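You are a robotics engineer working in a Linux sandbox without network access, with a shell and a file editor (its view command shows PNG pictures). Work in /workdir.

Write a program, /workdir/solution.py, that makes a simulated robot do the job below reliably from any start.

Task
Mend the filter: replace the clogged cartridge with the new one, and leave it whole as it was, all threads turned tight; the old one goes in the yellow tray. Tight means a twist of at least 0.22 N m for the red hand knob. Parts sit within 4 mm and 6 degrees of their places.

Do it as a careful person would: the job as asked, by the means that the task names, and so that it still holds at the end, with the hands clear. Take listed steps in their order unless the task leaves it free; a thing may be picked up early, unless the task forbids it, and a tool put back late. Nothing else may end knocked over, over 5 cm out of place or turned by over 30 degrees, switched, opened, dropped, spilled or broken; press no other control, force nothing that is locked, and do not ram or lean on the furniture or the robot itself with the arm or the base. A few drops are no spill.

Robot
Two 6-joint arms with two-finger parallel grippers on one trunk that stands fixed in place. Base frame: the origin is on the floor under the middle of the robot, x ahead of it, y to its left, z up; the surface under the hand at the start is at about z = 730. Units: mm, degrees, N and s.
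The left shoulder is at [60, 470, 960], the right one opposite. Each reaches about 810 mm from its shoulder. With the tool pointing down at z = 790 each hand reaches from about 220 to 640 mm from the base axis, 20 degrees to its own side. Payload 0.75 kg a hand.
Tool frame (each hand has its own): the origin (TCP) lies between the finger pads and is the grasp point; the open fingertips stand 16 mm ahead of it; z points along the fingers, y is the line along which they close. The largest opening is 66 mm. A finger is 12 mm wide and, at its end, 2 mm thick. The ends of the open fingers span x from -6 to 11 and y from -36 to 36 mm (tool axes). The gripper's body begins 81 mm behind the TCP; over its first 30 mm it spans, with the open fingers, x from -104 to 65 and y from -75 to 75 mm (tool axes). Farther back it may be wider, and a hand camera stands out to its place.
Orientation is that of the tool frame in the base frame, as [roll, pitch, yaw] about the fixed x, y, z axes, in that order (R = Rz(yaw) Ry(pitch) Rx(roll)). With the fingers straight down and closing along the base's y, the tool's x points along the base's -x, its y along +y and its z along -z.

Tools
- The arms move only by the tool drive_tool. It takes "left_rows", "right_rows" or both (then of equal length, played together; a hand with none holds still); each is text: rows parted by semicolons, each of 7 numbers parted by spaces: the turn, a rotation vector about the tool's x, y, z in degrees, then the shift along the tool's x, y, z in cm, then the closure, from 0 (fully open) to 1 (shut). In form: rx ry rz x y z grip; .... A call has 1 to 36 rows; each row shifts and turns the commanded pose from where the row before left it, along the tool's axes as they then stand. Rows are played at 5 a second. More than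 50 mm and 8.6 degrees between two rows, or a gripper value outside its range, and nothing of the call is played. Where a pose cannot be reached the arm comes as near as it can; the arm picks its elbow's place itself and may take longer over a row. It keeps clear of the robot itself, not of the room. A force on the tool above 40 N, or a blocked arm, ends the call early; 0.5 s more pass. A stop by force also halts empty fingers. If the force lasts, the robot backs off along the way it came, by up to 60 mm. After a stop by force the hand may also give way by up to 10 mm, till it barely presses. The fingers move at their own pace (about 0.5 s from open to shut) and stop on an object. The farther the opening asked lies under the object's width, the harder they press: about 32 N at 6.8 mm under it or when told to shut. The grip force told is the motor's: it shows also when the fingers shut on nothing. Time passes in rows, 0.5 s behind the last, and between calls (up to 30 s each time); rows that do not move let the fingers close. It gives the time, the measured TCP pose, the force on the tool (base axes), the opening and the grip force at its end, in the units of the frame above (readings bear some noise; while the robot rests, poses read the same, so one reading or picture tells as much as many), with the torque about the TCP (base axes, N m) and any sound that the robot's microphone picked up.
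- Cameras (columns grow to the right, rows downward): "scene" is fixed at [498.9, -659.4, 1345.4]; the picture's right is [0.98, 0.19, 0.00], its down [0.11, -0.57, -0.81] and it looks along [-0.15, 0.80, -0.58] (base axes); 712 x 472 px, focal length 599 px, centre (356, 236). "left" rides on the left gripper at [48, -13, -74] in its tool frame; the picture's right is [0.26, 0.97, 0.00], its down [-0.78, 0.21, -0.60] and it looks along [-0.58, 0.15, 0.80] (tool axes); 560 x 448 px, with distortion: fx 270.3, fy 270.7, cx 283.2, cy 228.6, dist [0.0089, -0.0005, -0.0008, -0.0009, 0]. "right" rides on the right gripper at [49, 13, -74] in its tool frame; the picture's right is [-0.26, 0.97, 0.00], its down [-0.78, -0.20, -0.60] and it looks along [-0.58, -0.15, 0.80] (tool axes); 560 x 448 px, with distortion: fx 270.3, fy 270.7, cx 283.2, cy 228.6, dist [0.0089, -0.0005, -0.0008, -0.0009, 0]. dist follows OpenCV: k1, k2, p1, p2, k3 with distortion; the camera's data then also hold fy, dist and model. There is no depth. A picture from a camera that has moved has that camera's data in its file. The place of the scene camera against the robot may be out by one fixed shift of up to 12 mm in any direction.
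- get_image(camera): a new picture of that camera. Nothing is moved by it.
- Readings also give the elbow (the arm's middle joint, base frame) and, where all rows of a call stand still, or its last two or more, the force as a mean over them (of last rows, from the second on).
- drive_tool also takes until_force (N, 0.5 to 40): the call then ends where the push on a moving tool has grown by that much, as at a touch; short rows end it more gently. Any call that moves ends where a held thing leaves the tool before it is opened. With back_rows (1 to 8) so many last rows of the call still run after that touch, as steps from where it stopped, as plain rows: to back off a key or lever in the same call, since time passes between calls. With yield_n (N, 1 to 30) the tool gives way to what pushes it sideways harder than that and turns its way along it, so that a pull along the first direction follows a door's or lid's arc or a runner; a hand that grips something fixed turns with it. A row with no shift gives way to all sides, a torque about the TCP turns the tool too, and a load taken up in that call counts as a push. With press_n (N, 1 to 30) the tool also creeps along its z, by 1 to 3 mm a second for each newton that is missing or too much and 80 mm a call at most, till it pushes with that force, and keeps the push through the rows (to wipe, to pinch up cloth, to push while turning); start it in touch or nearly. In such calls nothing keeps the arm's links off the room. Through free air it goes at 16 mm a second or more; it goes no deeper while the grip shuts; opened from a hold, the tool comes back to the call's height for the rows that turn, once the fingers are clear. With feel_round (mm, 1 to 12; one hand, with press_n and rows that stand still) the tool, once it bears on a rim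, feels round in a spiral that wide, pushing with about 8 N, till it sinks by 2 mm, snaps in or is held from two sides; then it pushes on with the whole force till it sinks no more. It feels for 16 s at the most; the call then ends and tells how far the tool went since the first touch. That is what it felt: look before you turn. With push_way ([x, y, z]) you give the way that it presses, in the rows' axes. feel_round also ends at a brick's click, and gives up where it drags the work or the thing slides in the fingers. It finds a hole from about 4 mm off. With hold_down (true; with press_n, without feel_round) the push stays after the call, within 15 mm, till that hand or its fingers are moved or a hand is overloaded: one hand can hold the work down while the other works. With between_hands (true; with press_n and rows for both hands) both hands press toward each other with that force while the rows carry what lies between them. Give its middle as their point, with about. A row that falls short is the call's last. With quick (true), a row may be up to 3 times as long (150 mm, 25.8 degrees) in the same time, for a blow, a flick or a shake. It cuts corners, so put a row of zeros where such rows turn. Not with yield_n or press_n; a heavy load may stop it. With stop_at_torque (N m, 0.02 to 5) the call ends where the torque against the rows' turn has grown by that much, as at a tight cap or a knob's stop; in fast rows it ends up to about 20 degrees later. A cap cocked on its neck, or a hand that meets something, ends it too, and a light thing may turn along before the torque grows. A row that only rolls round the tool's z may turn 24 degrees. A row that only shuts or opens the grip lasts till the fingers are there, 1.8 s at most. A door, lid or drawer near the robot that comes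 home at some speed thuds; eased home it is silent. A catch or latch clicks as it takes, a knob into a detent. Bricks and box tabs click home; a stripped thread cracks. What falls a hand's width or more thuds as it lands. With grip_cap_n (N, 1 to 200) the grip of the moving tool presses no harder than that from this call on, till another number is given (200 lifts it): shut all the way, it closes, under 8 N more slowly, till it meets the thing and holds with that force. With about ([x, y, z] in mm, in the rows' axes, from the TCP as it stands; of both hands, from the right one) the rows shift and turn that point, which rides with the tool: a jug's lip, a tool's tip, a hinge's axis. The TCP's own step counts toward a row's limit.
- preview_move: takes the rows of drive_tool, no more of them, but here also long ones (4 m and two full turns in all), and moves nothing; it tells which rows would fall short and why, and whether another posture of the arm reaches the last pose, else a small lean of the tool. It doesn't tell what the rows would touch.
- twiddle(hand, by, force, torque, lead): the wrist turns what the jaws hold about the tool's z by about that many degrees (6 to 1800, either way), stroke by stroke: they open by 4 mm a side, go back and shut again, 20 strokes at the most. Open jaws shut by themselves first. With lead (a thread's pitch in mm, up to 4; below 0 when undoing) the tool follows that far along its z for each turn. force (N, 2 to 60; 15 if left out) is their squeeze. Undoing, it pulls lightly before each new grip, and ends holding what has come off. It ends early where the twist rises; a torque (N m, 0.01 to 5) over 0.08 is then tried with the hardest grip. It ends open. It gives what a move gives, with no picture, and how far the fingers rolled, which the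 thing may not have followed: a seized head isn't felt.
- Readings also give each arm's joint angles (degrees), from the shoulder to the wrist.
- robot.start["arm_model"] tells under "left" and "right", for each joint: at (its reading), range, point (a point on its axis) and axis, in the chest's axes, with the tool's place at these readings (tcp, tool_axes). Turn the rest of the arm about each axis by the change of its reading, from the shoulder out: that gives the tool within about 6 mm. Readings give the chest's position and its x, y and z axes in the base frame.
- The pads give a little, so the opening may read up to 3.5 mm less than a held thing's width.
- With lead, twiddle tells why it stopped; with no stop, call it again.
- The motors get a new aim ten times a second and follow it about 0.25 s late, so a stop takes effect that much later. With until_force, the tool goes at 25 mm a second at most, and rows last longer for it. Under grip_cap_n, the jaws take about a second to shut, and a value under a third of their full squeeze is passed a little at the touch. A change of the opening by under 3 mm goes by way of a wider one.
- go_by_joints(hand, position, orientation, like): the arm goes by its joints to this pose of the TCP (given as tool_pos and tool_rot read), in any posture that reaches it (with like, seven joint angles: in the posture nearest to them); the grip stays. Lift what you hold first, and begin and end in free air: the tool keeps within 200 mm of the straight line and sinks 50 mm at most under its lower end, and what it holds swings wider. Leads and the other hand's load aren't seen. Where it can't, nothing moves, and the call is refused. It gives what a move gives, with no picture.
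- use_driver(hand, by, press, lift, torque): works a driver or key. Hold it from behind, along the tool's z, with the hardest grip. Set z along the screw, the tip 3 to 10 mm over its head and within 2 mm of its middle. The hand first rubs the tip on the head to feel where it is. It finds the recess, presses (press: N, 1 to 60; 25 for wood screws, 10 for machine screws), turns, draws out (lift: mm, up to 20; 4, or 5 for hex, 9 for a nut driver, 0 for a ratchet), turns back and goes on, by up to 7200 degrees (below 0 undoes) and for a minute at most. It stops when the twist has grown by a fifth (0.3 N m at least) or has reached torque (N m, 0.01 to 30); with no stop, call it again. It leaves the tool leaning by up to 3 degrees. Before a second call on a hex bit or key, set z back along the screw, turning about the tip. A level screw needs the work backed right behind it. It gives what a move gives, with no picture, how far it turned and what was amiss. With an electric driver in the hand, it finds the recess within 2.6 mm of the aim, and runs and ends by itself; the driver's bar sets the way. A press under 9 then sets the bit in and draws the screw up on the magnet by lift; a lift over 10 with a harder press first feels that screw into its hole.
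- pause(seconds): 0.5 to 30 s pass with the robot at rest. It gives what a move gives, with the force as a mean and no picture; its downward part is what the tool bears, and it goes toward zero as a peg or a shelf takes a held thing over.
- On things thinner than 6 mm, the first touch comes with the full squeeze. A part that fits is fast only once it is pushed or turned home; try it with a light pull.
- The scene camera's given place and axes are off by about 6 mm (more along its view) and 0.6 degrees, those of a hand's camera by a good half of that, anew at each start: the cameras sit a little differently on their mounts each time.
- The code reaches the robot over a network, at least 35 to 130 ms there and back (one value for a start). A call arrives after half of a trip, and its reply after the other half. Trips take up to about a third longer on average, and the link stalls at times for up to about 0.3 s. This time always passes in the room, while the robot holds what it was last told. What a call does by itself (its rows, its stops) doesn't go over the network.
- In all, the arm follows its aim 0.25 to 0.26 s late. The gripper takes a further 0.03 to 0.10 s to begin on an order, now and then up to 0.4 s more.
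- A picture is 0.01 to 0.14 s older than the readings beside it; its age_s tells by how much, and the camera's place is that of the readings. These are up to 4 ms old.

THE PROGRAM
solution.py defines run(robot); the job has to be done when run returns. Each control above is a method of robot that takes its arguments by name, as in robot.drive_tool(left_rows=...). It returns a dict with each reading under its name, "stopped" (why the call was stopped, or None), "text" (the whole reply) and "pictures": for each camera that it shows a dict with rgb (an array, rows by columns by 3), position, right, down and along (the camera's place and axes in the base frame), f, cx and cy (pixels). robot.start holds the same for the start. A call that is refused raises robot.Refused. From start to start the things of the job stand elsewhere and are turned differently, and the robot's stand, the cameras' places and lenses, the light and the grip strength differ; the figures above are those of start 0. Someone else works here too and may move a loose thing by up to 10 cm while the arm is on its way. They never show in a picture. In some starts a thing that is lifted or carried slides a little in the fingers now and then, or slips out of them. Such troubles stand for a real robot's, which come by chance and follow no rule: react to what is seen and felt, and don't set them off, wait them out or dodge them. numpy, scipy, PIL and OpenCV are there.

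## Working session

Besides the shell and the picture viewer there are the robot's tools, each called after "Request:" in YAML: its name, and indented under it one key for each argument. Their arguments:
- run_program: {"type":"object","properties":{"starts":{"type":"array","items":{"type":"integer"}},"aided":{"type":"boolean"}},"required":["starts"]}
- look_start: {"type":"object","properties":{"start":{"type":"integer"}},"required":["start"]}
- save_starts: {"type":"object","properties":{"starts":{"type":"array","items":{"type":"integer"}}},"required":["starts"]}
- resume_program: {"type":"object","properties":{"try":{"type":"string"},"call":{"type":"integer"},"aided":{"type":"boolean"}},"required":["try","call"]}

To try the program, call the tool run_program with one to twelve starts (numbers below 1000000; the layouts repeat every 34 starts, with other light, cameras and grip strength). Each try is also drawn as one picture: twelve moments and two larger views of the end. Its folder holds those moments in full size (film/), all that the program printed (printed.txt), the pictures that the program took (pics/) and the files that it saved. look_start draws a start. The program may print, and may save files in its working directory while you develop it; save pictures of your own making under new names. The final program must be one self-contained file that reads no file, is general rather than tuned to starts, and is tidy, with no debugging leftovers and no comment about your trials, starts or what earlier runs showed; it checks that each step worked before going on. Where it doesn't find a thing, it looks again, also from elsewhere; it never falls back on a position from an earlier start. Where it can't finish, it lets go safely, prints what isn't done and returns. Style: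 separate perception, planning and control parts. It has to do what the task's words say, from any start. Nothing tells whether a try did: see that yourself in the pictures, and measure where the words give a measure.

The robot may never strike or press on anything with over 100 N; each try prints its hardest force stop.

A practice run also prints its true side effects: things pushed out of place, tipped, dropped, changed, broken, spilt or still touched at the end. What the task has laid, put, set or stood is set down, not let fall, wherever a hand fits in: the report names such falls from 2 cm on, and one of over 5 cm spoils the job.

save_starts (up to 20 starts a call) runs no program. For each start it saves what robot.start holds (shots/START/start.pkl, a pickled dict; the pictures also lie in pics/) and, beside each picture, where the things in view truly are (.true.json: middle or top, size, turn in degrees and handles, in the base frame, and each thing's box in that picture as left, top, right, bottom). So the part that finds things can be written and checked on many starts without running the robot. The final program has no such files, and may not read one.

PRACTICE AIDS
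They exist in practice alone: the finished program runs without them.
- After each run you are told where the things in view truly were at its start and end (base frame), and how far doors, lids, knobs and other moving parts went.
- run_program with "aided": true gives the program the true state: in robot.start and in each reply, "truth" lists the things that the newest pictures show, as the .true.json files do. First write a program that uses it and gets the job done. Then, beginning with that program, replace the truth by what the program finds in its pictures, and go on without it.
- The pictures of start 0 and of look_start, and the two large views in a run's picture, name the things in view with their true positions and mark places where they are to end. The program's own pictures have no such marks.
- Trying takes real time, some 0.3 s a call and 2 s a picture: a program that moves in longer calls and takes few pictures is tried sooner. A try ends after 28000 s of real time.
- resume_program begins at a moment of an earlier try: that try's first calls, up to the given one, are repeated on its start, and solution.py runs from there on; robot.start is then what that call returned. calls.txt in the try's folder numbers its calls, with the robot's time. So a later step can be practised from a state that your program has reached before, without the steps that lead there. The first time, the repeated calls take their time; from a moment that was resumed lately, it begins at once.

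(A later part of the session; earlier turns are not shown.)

Request:
run_program:
  starts: [36,37,39,40,45,47,49,50,53,55,60,66]
  aided: true

```text
start 36: the program crashed; ended at 0 s after 0 calls; force stops 0; side effects: none; picture: runs/017_start36/film.png
truly, at the start (base frame, mm): new cartridge middle [481.0, -245.0, 784.0], turned -144.0 degrees; filter hood middle [420.0, 50.0, 834.0], turned -90.0 degrees; red hand knob middle [420.0, 50.0, 885.0], turned -90.0 degrees; clogged cartridge middle [420.0, 50.0, 804.0], turned -90.0 degrees; yellow tray top [420.0, 295.0, 746.0], turned -90.0 degrees; yellow tray middle [420.0, 295.0, 757.0], turned -90.0 degrees; dust filter pot middle [420.0, 50.0, 813.0], turned -90.0 degrees; filter kit board middle [410.0, 50.0, 736.0], turned -90.0 degrees
truly, at the end (base frame, mm): new cartridge middle [481.0, -245.0, 784.0], turned -144.0 degrees; filter hood middle [420.0, 50.0, 834.0], turned -90.0 degrees; red hand knob middle [420.0, 50.0, 885.0], turned -90.0 degrees; clogged cartridge middle [420.0, 50.0, 804.0], turned -90.0 degrees; yellow tray top [420.0, 295.0, 746.0], turned -90.0 degrees; yellow tray middle [420.0, 295.0, 757.0], turned -90.0 degrees; dust filter pot middle [420.0, 50.0, 813.0], turned -90.0 degrees; filter kit board middle [410.0, 50.0, 736.0], turned -90.0 degrees
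Traceback (most recent call last):
  File "solution.py", line 1982, in run
    go(job)
    ^^
NameError: name 'go' is not defined. Did you mean: 'io'?

start 37: the program crashed; ended at 0 s after 0 calls; force stops 0; side effects: none; picture: runs/017_start37/film.png
truly, at the start (base frame, mm): new cartridge middle [514.0, -247.0, 784.0], turned 102.0 degrees; filter hood middle [420.0, 50.0, 834.0], turned -90.0 degrees; red hand knob middle [420.0, 50.0, 885.0], turned -90.0 degrees; clogged cartridge middle [420.0, 50.0, 804.0], turned -90.0 degrees; yellow tray top [420.0, 295.0, 746.0], turned -90.0 degrees; dust filter pot middle [420.0, 50.0, 813.0], turned -90.0 degrees; filter kit board middle [410.0, 50.0, 736.0], turned -90.0 degrees; yellow tray middle [420.0, 295.0, 757.0], turned -90.0 degrees
truly, at the end (base frame, mm): new cartridge middle [514.0, -247.0, 784.0], turned 102.0 degrees; filter hood middle [420.0, 50.0, 834.0], turned -90.0 degrees; red hand knob middle [420.0, 50.0, 885.0], turned -90.0 degrees; clogged cartridge middle [420.0, 50.0, 804.0], turned -90.0 degrees; yellow tray top [420.0, 295.0, 746.0], turned -90.0 degrees; dust filter pot middle [420.0, 50.0, 813.0], turned -90.0 degrees; filter kit board middle [410.0, 50.0, 736.0], turned -90.0 degrees; yellow tray middle [420.0, 295.0, 757.0], turned -90.0 degrees
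Traceback (most recent call last):
  File "solution.py", line 1982, in run
    go(job)
    ^^
NameError: name 'go' is not defined. Did you mean: 'io'?

start 39: the program crashed; ended at 0 s after 0 calls; force stops 0; side effects: none; picture: runs/017_start39/film.png
truly, at the start (base frame, mm): new cartridge middle [489.0, -115.0, 784.0], turned -35.0 degrees; filter hood middle [420.0, 50.0, 834.0], turned -90.0 degrees; red hand knob middle [420.0, 50.0, 885.0], turned -90.0 degrees; clogged cartridge middle [420.0, 50.0, 804.0], turned -90.0 degrees; yellow tray top [420.0, 295.0, 746.0], turned -90.0 degrees; dust filter pot middle [420.0, 50.0, 813.0], turned -90.0 degrees; filter kit board middle [410.0, 50.0, 736.0], turned -90.0 degrees; yellow tray middle [420.0, 295.0, 757.0], turned -90.0 degrees
truly, at the end (base frame, mm): new cartridge middle [489.0, -115.0, 784.0], turned -35.0 degrees; filter hood middle [420.0, 50.0, 834.0], turned -90.0 degrees; red hand knob middle [420.0, 50.0, 885.0], turned -90.0 degrees; clogged cartridge middle [420.0, 50.0, 804.0], turned -90.0 degrees; yellow tray top [420.0, 295.0, 746.0], turned -90.0 degrees; dust filter pot middle [420.0, 50.0, 813.0], turned -90.0 degrees; filter kit board middle [410.0, 50.0, 736.0], turned -90.0 degrees; yellow tray middle [420.0, 295.0, 757.0], turned -90.0 degrees
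Traceback (most recent call last):
  File "solution.py", line 1982, in run
    go(job)
    ^^
NameError: name 'go' is not defined. Did you mean: 'io'?

start 40: the program crashed; ended at 0 s after 0 calls; force stops 0; side effects: none; picture: runs/017_start40/film.png
truly, at the start (base frame, mm): new cartridge middle [378.0, -347.0, 784.0], turned -127.0 degrees; filter hood middle [420.0, -50.0, 834.0], turned -90.0 degrees; red hand knob middle [420.0, -50.0, 885.0], turned -90.0 degrees; clogged cartridge middle [420.0, -50.0, 804.0], turned -90.0 degrees; yellow tray top [420.0, 195.0, 746.0], turned -90.0 degrees; dust filter pot middle [420.0, -50.0, 813.0], turned -90.0 degrees; filter kit board middle [410.0, -50.0, 736.0], turned -90.0 degrees; yellow tray middle [420.0, 195.0, 757.0], turned -90.0 degrees
truly, at the end (base frame, mm): new cartridge middle [378.0, -347.0, 784.0], turned -127.0 degrees; filter hood middle [420.0, -50.0, 834.0], turned -90.0 degrees; red hand knob middle [420.0, -50.0, 885.0], turned -90.0 degrees; clogged cartridge middle [420.0, -50.0, 804.0], turned -90.0 degrees; yellow tray top [420.0, 195.0, 746.0], turned -90.0 degrees; dust filter pot middle [420.0, -50.0, 813.0], turned -90.0 degrees; filter kit board middle [410.0, -50.0, 736.0], turned -90.0 degrees; yellow tray middle [420.0, 195.0, 757.0], turned -90.0 degrees
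Traceback (most recent call last):
  File "solution.py", line 1982, in run
    go(job)
    ^^
NameError: name 'go' is not defined. Did you mean: 'io'?

start 45: the program crashed; ended at 0 s after 0 calls; force stops 0; side effects: none; picture: runs/017_start45/film.png
truly, at the start (base frame, mm): new cartridge middle [376.0, -360.0, 784.0], turned -53.0 degrees; filter hood middle [420.0, -50.0, 834.0], turned -90.0 degrees; red hand knob middle [420.0, -50.0, 885.0], turned -90.0 degrees; clogged cartridge middle [420.0, -50.0, 804.0], turned -90.0 degrees; yellow tray top [420.0, 195.0, 746.0], turned -90.0 degrees; yellow tray middle [420.0, 195.0, 757.0], turned -90.0 degrees; dust filter pot middle [420.0, -50.0, 813.0], turned -90.0 degrees; filter kit board middle [410.0, -50.0, 736.0], turned -90.0 degrees
truly, at the end (base frame, mm): new cartridge middle [376.0, -360.0, 784.0], turned -53.0 degrees; filter hood middle [420.0, -50.0, 834.0], turned -90.0 degrees; red hand knob middle [420.0, -50.0, 885.0], turned -90.0 degrees; clogged cartridge middle [420.0, -50.0, 804.0], turned -90.0 degrees; yellow tray top [420.0, 195.0, 746.0], turned -90.0 degrees; yellow tray middle [420.0, 195.0, 757.0], turned -90.0 degrees; dust filter pot middle [420.0, -50.0, 813.0], turned -90.0 degrees; filter kit board middle [410.0, -50.0, 736.0], turned -90.0 degrees
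Traceback (most recent call last):
  File "solution.py", line 1982, in run
    go(job)
    ^^
NameError: name 'go' is not defined. Did you mean: 'io'?

start 47: the program crashed; ended at 0 s after 0 calls; force stops 0; side effects: none; picture: runs/017_start47/film.png
truly, at the start (base frame, mm): new cartridge middle [508.0, -60.0, 784.0], turned -156.0 degrees; filter hood middle [420.0, 100.0, 834.0], turned -90.0 degrees; red hand knob middle [420.0, 100.0, 885.0], turned -90.0 degrees; clogged cartridge middle [420.0, 100.0, 804.0], turned -90.0 degrees; yellow tray top [420.0, 345.0, 746.0], turned -90.0 degrees; dust filter pot middle [420.0, 100.0, 813.0], turned -90.0 degrees; filter kit board middle [410.0, 100.0, 736.0], turned -90.0 degrees; yellow tray middle [420.0, 345.0, 757.0], turned -90.0 degrees
truly, at the end (base frame, mm): new cartridge middle [508.0, -60.0, 784.0], turned -156.0 degrees; filter hood middle [420.0, 100.0, 834.0], turned -90.0 degrees; red hand knob middle [420.0, 100.0, 885.0], turned -90.0 degrees; clogged cartridge middle [420.0, 100.0, 804.0], turned -90.0 degrees; yellow tray top [420.0, 345.0, 746.0], turned -90.0 degrees; dust filter pot middle [420.0, 100.0, 813.0], turned -90.0 degrees; filter kit board middle [410.0, 100.0, 736.0], turned -90.0 degrees; yellow tray middle [420.0, 345.0, 757.0], turned -90.0 degrees
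Traceback (most recent call last):
  File "solution.py", line 1982, in run
    go(job)
    ^^
NameError: name 'go' is not defined. Did you mean: 'io'?

start 49: the program crashed; ended at 0 s after 0 calls; force stops 0; side effects: none; picture: runs/017_start49/film.png
truly, at the start (base frame, mm): new cartridge middle [477.0, -215.0, 784.0], turned -3.0 degrees; filter hood middle [420.0, -50.0, 834.0], turned -90.0 degrees; red hand knob middle [420.0, -50.0, 885.0], turned -90.0 degrees; clogged cartridge middle [420.0, -50.0, 804.0], turned -90.0 degrees; yellow tray top [420.0, 195.0, 746.0], turned -90.0 degrees; dust filter pot middle [420.0, -50.0, 813.0], turned -90.0 degrees; filter kit board middle [410.0, -50.0, 736.0], turned -90.0 degrees; yellow tray middle [420.0, 195.0, 757.0], turned -90.0 degrees
truly, at the end (base frame, mm): new cartridge middle [477.0, -215.0, 784.0], turned -3.0 degrees; filter hood middle [420.0, -50.0, 834.0], turned -90.0 degrees; red hand knob middle [420.0, -50.0, 885.0], turned -90.0 degrees; clogged cartridge middle [420.0, -50.0, 804.0], turned -90.0 degrees; yellow tray top [420.0, 195.0, 746.0], turned -90.0 degrees; dust filter pot middle [420.0, -50.0, 813.0], turned -90.0 degrees; filter kit board middle [410.0, -50.0, 736.0], turned -90.0 degrees; yellow tray middle [420.0, 195.0, 757.0], turned -90.0 degrees
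Traceback (most recent call last):
  File "solution.py", line 1982, in run
    go(job)
    ^^
NameError: name 'go' is not defined. Did you mean: 'io'?

start 50: the program crashed; ended at 0 s after 0 calls; force stops 0; side effects: none; picture: runs/017_start50/film.png
truly, at the start (base frame, mm): new cartridge middle [519.0, -154.0, 784.0], turned 152.0 degrees; filter hood middle [470.0, 50.0, 834.0], turned -90.0 degrees; red hand knob middle [470.0, 50.0, 885.0], turned -90.0 degrees; clogged cartridge middle [470.0, 50.0, 804.0], turned -90.0 degrees; yellow tray top [470.0, 295.0, 746.0], turned -90.0 degrees; dust filter pot middle [470.0, 50.0, 813.0], turned -90.0 degrees; filter kit board middle [460.0, 50.0, 736.0], turned -90.0 degrees; yellow tray middle [470.0, 295.0, 757.0], turned -90.0 degrees
truly, at the end (base frame, mm): new cartridge middle [519.0, -154.0, 784.0], turned 152.0 degrees; filter hood middle [470.0, 50.0, 834.0], turned -90.0 degrees; red hand knob middle [470.0, 50.0, 885.0], turned -90.0 degrees; clogged cartridge middle [470.0, 50.0, 804.0], turned -90.0 degrees; yellow tray top [470.0, 295.0, 746.0], turned -90.0 degrees; dust filter pot middle [470.0, 50.0, 813.0], turned -90.0 degrees; filter kit board middle [460.0, 50.0, 736.0], turned -90.0 degrees; yellow tray middle [470.0, 295.0, 757.0], turned -90.0 degrees
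Traceback (most recent call last):
  File "solution.py", line 1982, in run
    go(job)
    ^^
NameError: name 'go' is not defined. Did you mean: 'io'?

start 53: the program crashed; ended at 0 s after 0 calls; force stops 0; side effects: none; picture: runs/017_start53/film.png
truly, at the start (base frame, mm): new cartridge middle [434.0, -256.0, 784.0], turned -42.0 degrees; filter hood middle [420.0, 50.0, 834.0], turned -90.0 degrees; red hand knob middle [420.0, 50.0, 885.0], turned -90.0 degrees; clogged cartridge middle [420.0, 50.0, 804.0], turned -90.0 degrees; yellow tray top [420.0, 295.0, 746.0], turned -90.0 degrees; dust filter pot middle [420.0, 50.0, 813.0], turned -90.0 degrees; filter kit board middle [410.0, 50.0, 736.0], turned -90.0 degrees; yellow tray middle [420.0, 295.0, 757.0], turned -90.0 degrees
truly, at the end (base frame, mm): new cartridge middle [434.0, -256.0, 784.0], turned -42.0 degrees; filter hood middle [420.0, 50.0, 834.0], turned -90.0 degrees; red hand knob middle [420.0, 50.0, 885.0], turned -90.0 degrees; clogged cartridge middle [420.0, 50.0, 804.0], turned -90.0 degrees; yellow tray top [420.0, 295.0, 746.0], turned -90.0 degrees; dust filter pot middle [420.0, 50.0, 813.0], turned -90.0 degrees; filter kit board middle [410.0, 50.0, 736.0], turned -90.0 degrees; yellow tray middle [420.0, 295.0, 757.0], turned -90.0 degrees
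Traceback (most recent call last):
  File "solution.py", line 1982, in run
    go(job)
    ^^
NameError: name 'go' is not defined. Did you mean: 'io'?

start 55: the program crashed; ended at 0 s after 0 calls; force stops 0; side effects: none; picture: runs/017_start55/film.png
truly, at the start (base frame, mm): new cartridge middle [542.0, -99.0, 784.0], turned -37.0 degrees; filter hood middle [470.0, 100.0, 834.0], turned -90.0 degrees; red hand knob middle [470.0, 100.0, 885.0], turned -90.0 degrees; clogged cartridge middle [470.0, 100.0, 804.0], turned -90.0 degrees; yellow tray top [470.0, 345.0, 746.0], turned -90.0 degrees; yellow tray middle [470.0, 345.0, 757.0], turned -90.0 degrees; dust filter pot middle [470.0, 100.0, 813.0], turned -90.0 degrees; filter kit board middle [460.0, 100.0, 736.0], turned -90.0 degrees
truly, at the end (base frame, mm): new cartridge middle [542.0, -99.0, 784.0], turned -37.0 degrees; filter hood middle [470.0, 100.0, 834.0], turned -90.0 degrees; red hand knob middle [470.0, 100.0, 885.0], turned -90.0 degrees; clogged cartridge middle [470.0, 100.0, 804.0], turned -90.0 degrees; yellow tray top [470.0, 345.0, 746.0], turned -90.0 degrees; yellow tray middle [470.0, 345.0, 757.0], turned -90.0 degrees; dust filter pot middle [470.0, 100.0, 813.0], turned -90.0 degrees; filter kit board middle [460.0, 100.0, 736.0], turned -90.0 degrees
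Traceback (most recent call last):
  File "solution.py", line 1982, in run
    go(job)
    ^^
NameError: name 'go' is not defined. Did you mean: 'io'?

start 60: the program crashed; ended at 0 s after 0 calls; force stops 0; side effects: none; picture: runs/017_start60/film.png
truly, at the start (base frame, mm): new cartridge middle [384.0, -208.0, 784.0], turned 51.0 degrees; filter hood middle [420.0, 0.0, 834.0], turned -90.0 degrees; red hand knob middle [420.0, 0.0, 885.0], turned -90.0 degrees; clogged cartridge middle [420.0, 0.0, 804.0], turned -90.0 degrees; yellow tray top [420.0, 245.0, 746.0], turned -90.0 degrees; dust filter pot middle [420.0, 0.0, 813.0], turned -90.0 degrees; yellow tray middle [420.0, 245.0, 757.0], turned -90.0 degrees; filter kit board middle [410.0, 0.0, 736.0], turned -90.0 degrees
truly, at the end (base frame, mm): new cartridge middle [384.0, -208.0, 784.0], turned 51.0 degrees; filter hood middle [420.0, 0.0, 834.0], turned -90.0 degrees; red hand knob middle [420.0, 0.0, 885.0], turned -90.0 degrees; clogged cartridge middle [420.0, 0.0, 804.0], turned -90.0 degrees; yellow tray top [420.0, 245.0, 746.0], turned -90.0 degrees; dust filter pot middle [420.0, 0.0, 813.0], turned -90.0 degrees; yellow tray middle [420.0, 245.0, 757.0], turned -90.0 degrees; filter kit board middle [410.0, 0.0, 736.0], turned -90.0 degrees
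Traceback (most recent call last):
  File "solution.py", line 1982, in run
    go(job)
    ^^
NameError: name 'go' is not defined. Did you mean: 'io'?

start 66: the program crashed; ended at 0 s after 0 calls; force stops 0; side effects: none; picture: runs/017_start66/film.png
truly, at the start (base frame, mm): new cartridge middle [485.0, -122.0, 784.0], turned 149.0 degrees; filter hood middle [420.0, 150.0, 834.0], turned -90.0 degrees; red hand knob middle [420.0, 150.0, 885.0], turned -90.0 degrees; clogged cartridge middle [420.0, 150.0, 804.0], turned -90.0 degrees; yellow tray top [420.0, 395.0, 746.0], turned -90.0 degrees; dust filter pot middle [420.0, 150.0, 813.0], turned -90.0 degrees; filter kit board middle [410.0, 150.0, 736.0], turned -90.0 degrees; yellow tray middle [420.0, 395.0, 757.0], turned -90.0 degrees
truly, at the end (base frame, mm): new cartridge middle [485.0, -122.0, 784.0], turned 149.0 degrees; filter hood middle [420.0, 150.0, 834.0], turned -90.0 degrees; red hand knob middle [420.0, 150.0, 885.0], turned -90.0 degrees; clogged cartridge middle [420.0, 150.0, 804.0], turned -90.0 degrees; yellow tray top [420.0, 395.0, 746.0], turned -90.0 degrees; dust filter pot middle [420.0, 150.0, 813.0], turned -90.0 degrees; filter kit board middle [410.0, 150.0, 736.0], turned -90.0 degrees; yellow tray middle [420.0, 395.0, 757.0], turned -90.0 degrees
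Traceback (most recent call last):
  File "solution.py", line 1982, in run
    go(job)
    ^^
NameError: name 'go' is not defined. Did you mean: 'io'?
```

```bash
cd /workdir; ls; ls dev src; cat dev/mk.sh; cat dev/e4.py; cat dev/e8.py; cat dev/rec.py; wc src/*.py
```

```text
__pycache__
dev
pics
runs
shots
solution.py
src
start0
dev:
ck.py
e1.py
e2.py
e3.py
e4.py
e5.py
e6.py
e7.py
e8.py
ed.py
eq.py
ev.py
ev2.py
fingers.py
hand.py
kin.py
lib.py
mc.py
mcrun.sh
mk.sh
mock.py
mont.py
moved.py
pot.py
rec.py
sag.py
shape.py
src_old
src_v2
src_v3
src_v4
src_v5
src_v6
t1.py
t2.py
t3.py
t4.py
t5.py
t6.py
t_start.py
t_view.py
v0.py
v1.py
vl.py
xlib.py
z.py

src:
a_head.py
b_vision.py
c_models.py
d_scene.py
e_plan.py
f_control.py
g_job.py
#!/bin/bash
cd /workdir; cat src/*.py dev/rec.py dev/$1 > solution.py; python3 -m py_compile solution.py
_attempt=attempt
def attempt(robot,name,*actions):
    try:
        for action in actions: action()
    except (Trouble,robot.Refused) as e:
        REC.say(f'!!! {name}: {e}'); print(REC.n,f'{name}: {e}'); checkpoint(JOB,'trouble'); return False
    checkpoint(JOB,name); return True
def go(job,first=0,last=99):
    global JOB
    JOB=job; robot=REC; steps=job.steps()
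    try:
        for index,(name,step) in list(enumerate(steps))[first:last]:
            if not (attempt(robot,name,step) or any(attempt(robot,name,job.recover,step) for _ in range(RETRIES))):
                job.give_up(); print("Not done:", name); return
        print('DONE')
    except Exception: REC.say(traceback.format_exc()); print(traceback.format_exc()[-600:])
    finally: REC.save()
def run(robot):
    go(begin(robot))
# recovery test: the test rig lets go of the carried part now and then
DROPS={'left':4}
def run(robot):
    global RETRIES
    RETRIES=6
    job=begin(robot); rng=np.random.default_rng(int(abs(robot.start['left_force'][0]*1000+robot.start['right_force'][1]*37+robot.start['left_tool_pos'][0]*10)))
    travel=Arm.travel; drive=robot.drive_tool; state=dict(left=4,armed=False,last=None)
    def tr(self,goal):
        p={'knob':0.55,'hood':0.3,'new cartridge':0.35,'old cartridge':0.2}
        state['armed']=bool(self.part) and state['left']>0 and state['last'] is not self.part and rng.random()<p[self.part.name]
        if state['armed']: state['left']-=1; state['last']=self.part; REC.say('DROP',self.part.name); print(REC.n,'DROP',self.part.name)
        try: travel(self,goal)
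        finally: state['armed']=False
    Arm.travel=tr
    class Rig:
        def __getattr__(s,n): return getattr(robot,n)
        def drive_tool(s,**k):
            if state['armed']:
                state['armed']=False; key=[x for x in k if x.endswith('_rows')][0]; rows=k[key].split('; '); i=int(rng.integers(0,max(1,len(rows)-4)))
                rows+=['0 0 0 0 0 0 '+rows[-1].split()[-1]]*8; rows=rows[:36]
                for j in range(i,i+4): rows[j]=' '.join(rows[j].split()[:6]+['0.0'])
                k[key]='; '.join(rows)
            return drive(**k)
    REC._r=Rig()
    go(job)

# ---------------- development wrapper ----------------
import pickle, time, traceback, io
np.set_printoptions(precision=1, suppress=True, linewidth=220)
TRUE = {"old cartridge": "clogged cartridge", "new cartridge": "new cartridge", "hood": "filter hood", "knob": "red hand knob", "pot": "dust filter pot", "tray": "yellow tray"}
class Rec:
    def __init__(s, robot, first=0):
        s._r=robot; s.start=robot.start; s.Refused=robot.Refused; s.log=[('start',{},robot.start)]; s.truth={}; s.first=first; s.out=open('trace.txt','w'); s.looks=[]; s.P=None; s.last=robot.start
        s._t(robot.start)
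    def _t(s,o):
        for t in o.get('truth',[]) or []:
            if 'centre' in t: s.truth[t['name']]=t
        if 'filter kit board' in s.truth: s.P=vec(*s.truth['filter kit board']['centre'][:2],0)+(10,0,0)
    def __getattr__(s,n):
        if n.startswith('__'): raise AttributeError(n)
        f=getattr(s._r,n)
        def g(**k):
            o=f(**k); s.log.append((n,k,o)); s._t(o)
            if n!='get_image': s.last=o
            return o
        return g
    @property
    def n(s): return s.first+len(s.log)-1
    def say(s,*a): print(s.n,*a,file=s.out,flush=True)
    def tr(s,name):
        t=s.truth.get(TRUE.get(name))
        return f"T({' '.join('%d'%round(v) for v in vec(*t['centre'])-s.P)} y{t['yaw']:.0f} t{t['tilt']})" if t and s.P is not None else ''
    def save(s):
        slim=[(n,k,{a:({c:{x:y for x,y in d.items() if x!='rgb'} for c,d in b.items()} if a=='pictures' and b and n!='start' else b) for a,b in o.items()}) for n,k,o in s.log]
        pickle.dump((slim,s.looks),open('log.pkl','wb'))
REC=None
def plain(x):
    return {'p':x.p,'R':x.R} if isinstance(x,Pose) else x
def extra(o):
    return ' | '.join(l for l in o['text'].split('\n') if not l.startswith(('t:','left_','right_','chest','left joints allow','right joints allow')))
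def wrap(cls,name,before=None,after=None):
    f=getattr(cls,name)
    def g(self,*a,**k):
        if before: before(self,*a,**k)
        try: r=f(self,*a,**k)
        except Trouble as e:
            if cls is Arm and name=='_play': after(self,None,*a,**k)
            raise
        if after: after(self,r,*a,**k)
        return r
    setattr(cls,name,g)
def _after_play(a,r,steps,**k):
    p=a.pose; o=REC.last
    REC.say(f"{a.side[0]} t{o['t']:.1f} r{len(steps)} p{p.p} q{a.joints} F{a.force} Tz{a.torque@p.axis:.2f} w{a.width}", (f"held{a.held_pose.p}{np.degrees(a.held_pose.axis[:2])}" if a.part else f"tilt{np.degrees(p.axis[:2])}"), {x:y for x,y in k.items() if x!='grip_cap_n'} or '', extra(o))
wrap(Arm,'_play',after=_after_play)
def _after_look(a,pic,data=None):
    REC.looks.append(dict(n=REC.n,side=a.side,data=data or REC.log[-1][2]['pictures'][a.side],tool=plain(a.pose),read=plain(a.read),mount=plain(a.camera.mount),gain=a.camera.gain,width=a.width,part=a.part and a.part.name,hold=plain(a.hold),pot=plain(a.scene.pot),parts={p.name:plain(p.pose) for p in a.scene.parts},truth=dict(REC.truth),P=REC.P,located=pic.located))
    REC.say(f"  look {a.side[0]} {int(pic.located)} b{pic.board.count}/{pic.board.tried} pl{pic.plate.count}/{pic.plate.tried} dq{a.offsets} err{a.error} pot{a.scene.pot.p[:2]} y{bearing(a.scene.pot.R[:,0]):.1f} {REC.tr('pot')}",
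            f"hold{a.hold(a.hold.inverse().p*EZ)} lean{np.degrees(np.arctan2(a.hold.axis[0],-a.hold.axis[2])):.1f},{np.degrees(a.hold.axis[1]):.1f} mid{a.held_pose(a.part.height/2*EZ)} {REC.tr(a.part.name)}" if a.part else '')
wrap(Arm,'look',after=_after_look)
wrap(HandCamera,'measure_hold',after=lambda s,r,*a: r is None and REC.say('  hold not seen'))
wrap(Scene,'follow',after=lambda s,r,pic,part,*a,**k: REC.say(f"  follow {part.name} {r}", r and f"{part.middle} tilt{angle_between(part.pose.axis,EZ):.0f}", REC.tr(part.name)))
wrap(Scene,'find',after=lambda s,r,pic,part,*a,**k: None if REC.quiet else REC.say(f"  find {part.name} {r}", part.pose is not None and f"{part.middle} tilt{angle_between(part.pose.axis,EZ):.0f} y{bearing(part.pose.R[:,0]):.0f}", REC.tr(part.name)))
wrap(Scene,'follow',after=lambda s,r,*a,**k: setattr(REC,'quiet',r))
0 and wrap(Scene,'find',after=lambda s,r,pic,part,*a,**k: REC.say(f"  find {part.name} {r}", part.pose is not None and f"{part.middle} tilt{angle_between(part.pose.axis,EZ):.0f} y{bearing(part.pose.R[:,0]):.0f}", REC.tr(part.name)))
wrap(Scene,'find_stud',after=lambda s,r,pic: s.hood.fitted and REC.say(f'  stud {r.p} play {s.stud_play}'))
wrap(Scene,'find_pot',after=lambda s,r,pic: REC.say(f'  find_pot {r} {s.pot.p} y{bearing(s.pot.R[:,0]):.1f}',REC.tr('pot')))
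wrap(Scene,'find_tray',after=lambda s,r,pic: REC.say(f"  tray {r} {s.tray.p} y{bearing(s.tray.R[:,0]):.0f}", REC.tr('tray')))
for _n in [n for n,f in vars(Job).items() if callable(f) and not n.startswith('_') and n not in ('survey','steps','use','to_shoulder','close_on','locate_hands','spare_places','release')]:
    wrap(Job,_n,before=lambda s,*a,_n=_n,**k: REC.say('==',_n,*[getattr(x,'name',getattr(x,'side',x.p if isinstance(x,Pose) else x if isinstance(x,(int,float)) else '')) for x in a]))
class _P(pickle.Pickler):
    def persistent_id(s,o):
        if o is REC: return 'robot'
        if isinstance(o,type) and globals().get(o.__name__) is o and o.__module__!='scipy.spatial.transform._rotation': return 'cls:'+o.__name__
class _U(pickle.Unpickler):
    def persistent_load(s,i): return REC if i=='robot' else globals()[i[4:]]
def checkpoint(job,tag):
    _P(open(f'ck_{REC.n}.pkl','wb')).dump(job); REC.say('checkpoint',tag)
def restore(robot,path):
    global REC
    REC=Rec(robot,int(path.rsplit('_',1)[1][:-4])); job=_U(open(path,'rb')).load()
    fresh=Job(robot) if 0 else Scene()
    for a,b in zip(job.scene.parts,fresh.parts): a.drums,a.head,a.width=b.drums,b.head,b.width
    for k,v in vars(fresh).items(): vars(job.scene).setdefault(k,v)
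    if REC.P is None: REC.P=job.arms[0].kit.p.round(-1)
    return job
def begin(robot):
    global REC
    REC=Rec(robot); return Job(REC)
def do_steps(job,first=0,last=99):
    for name,step in job.steps()[first:last]:
        step(); checkpoint(job,name)
  163   679  5771 src/a_head.py
  268  1641 12931 src/b_vision.py
  104   742  5237 src/c_models.py
  336  2013 17027 src/d_scene.py
  307  2062 15028 src/e_plan.py
  215  1174 10568 src/f_control.py
  477  2322 22161 src/g_job.py
 1870 10633 88723 total
```

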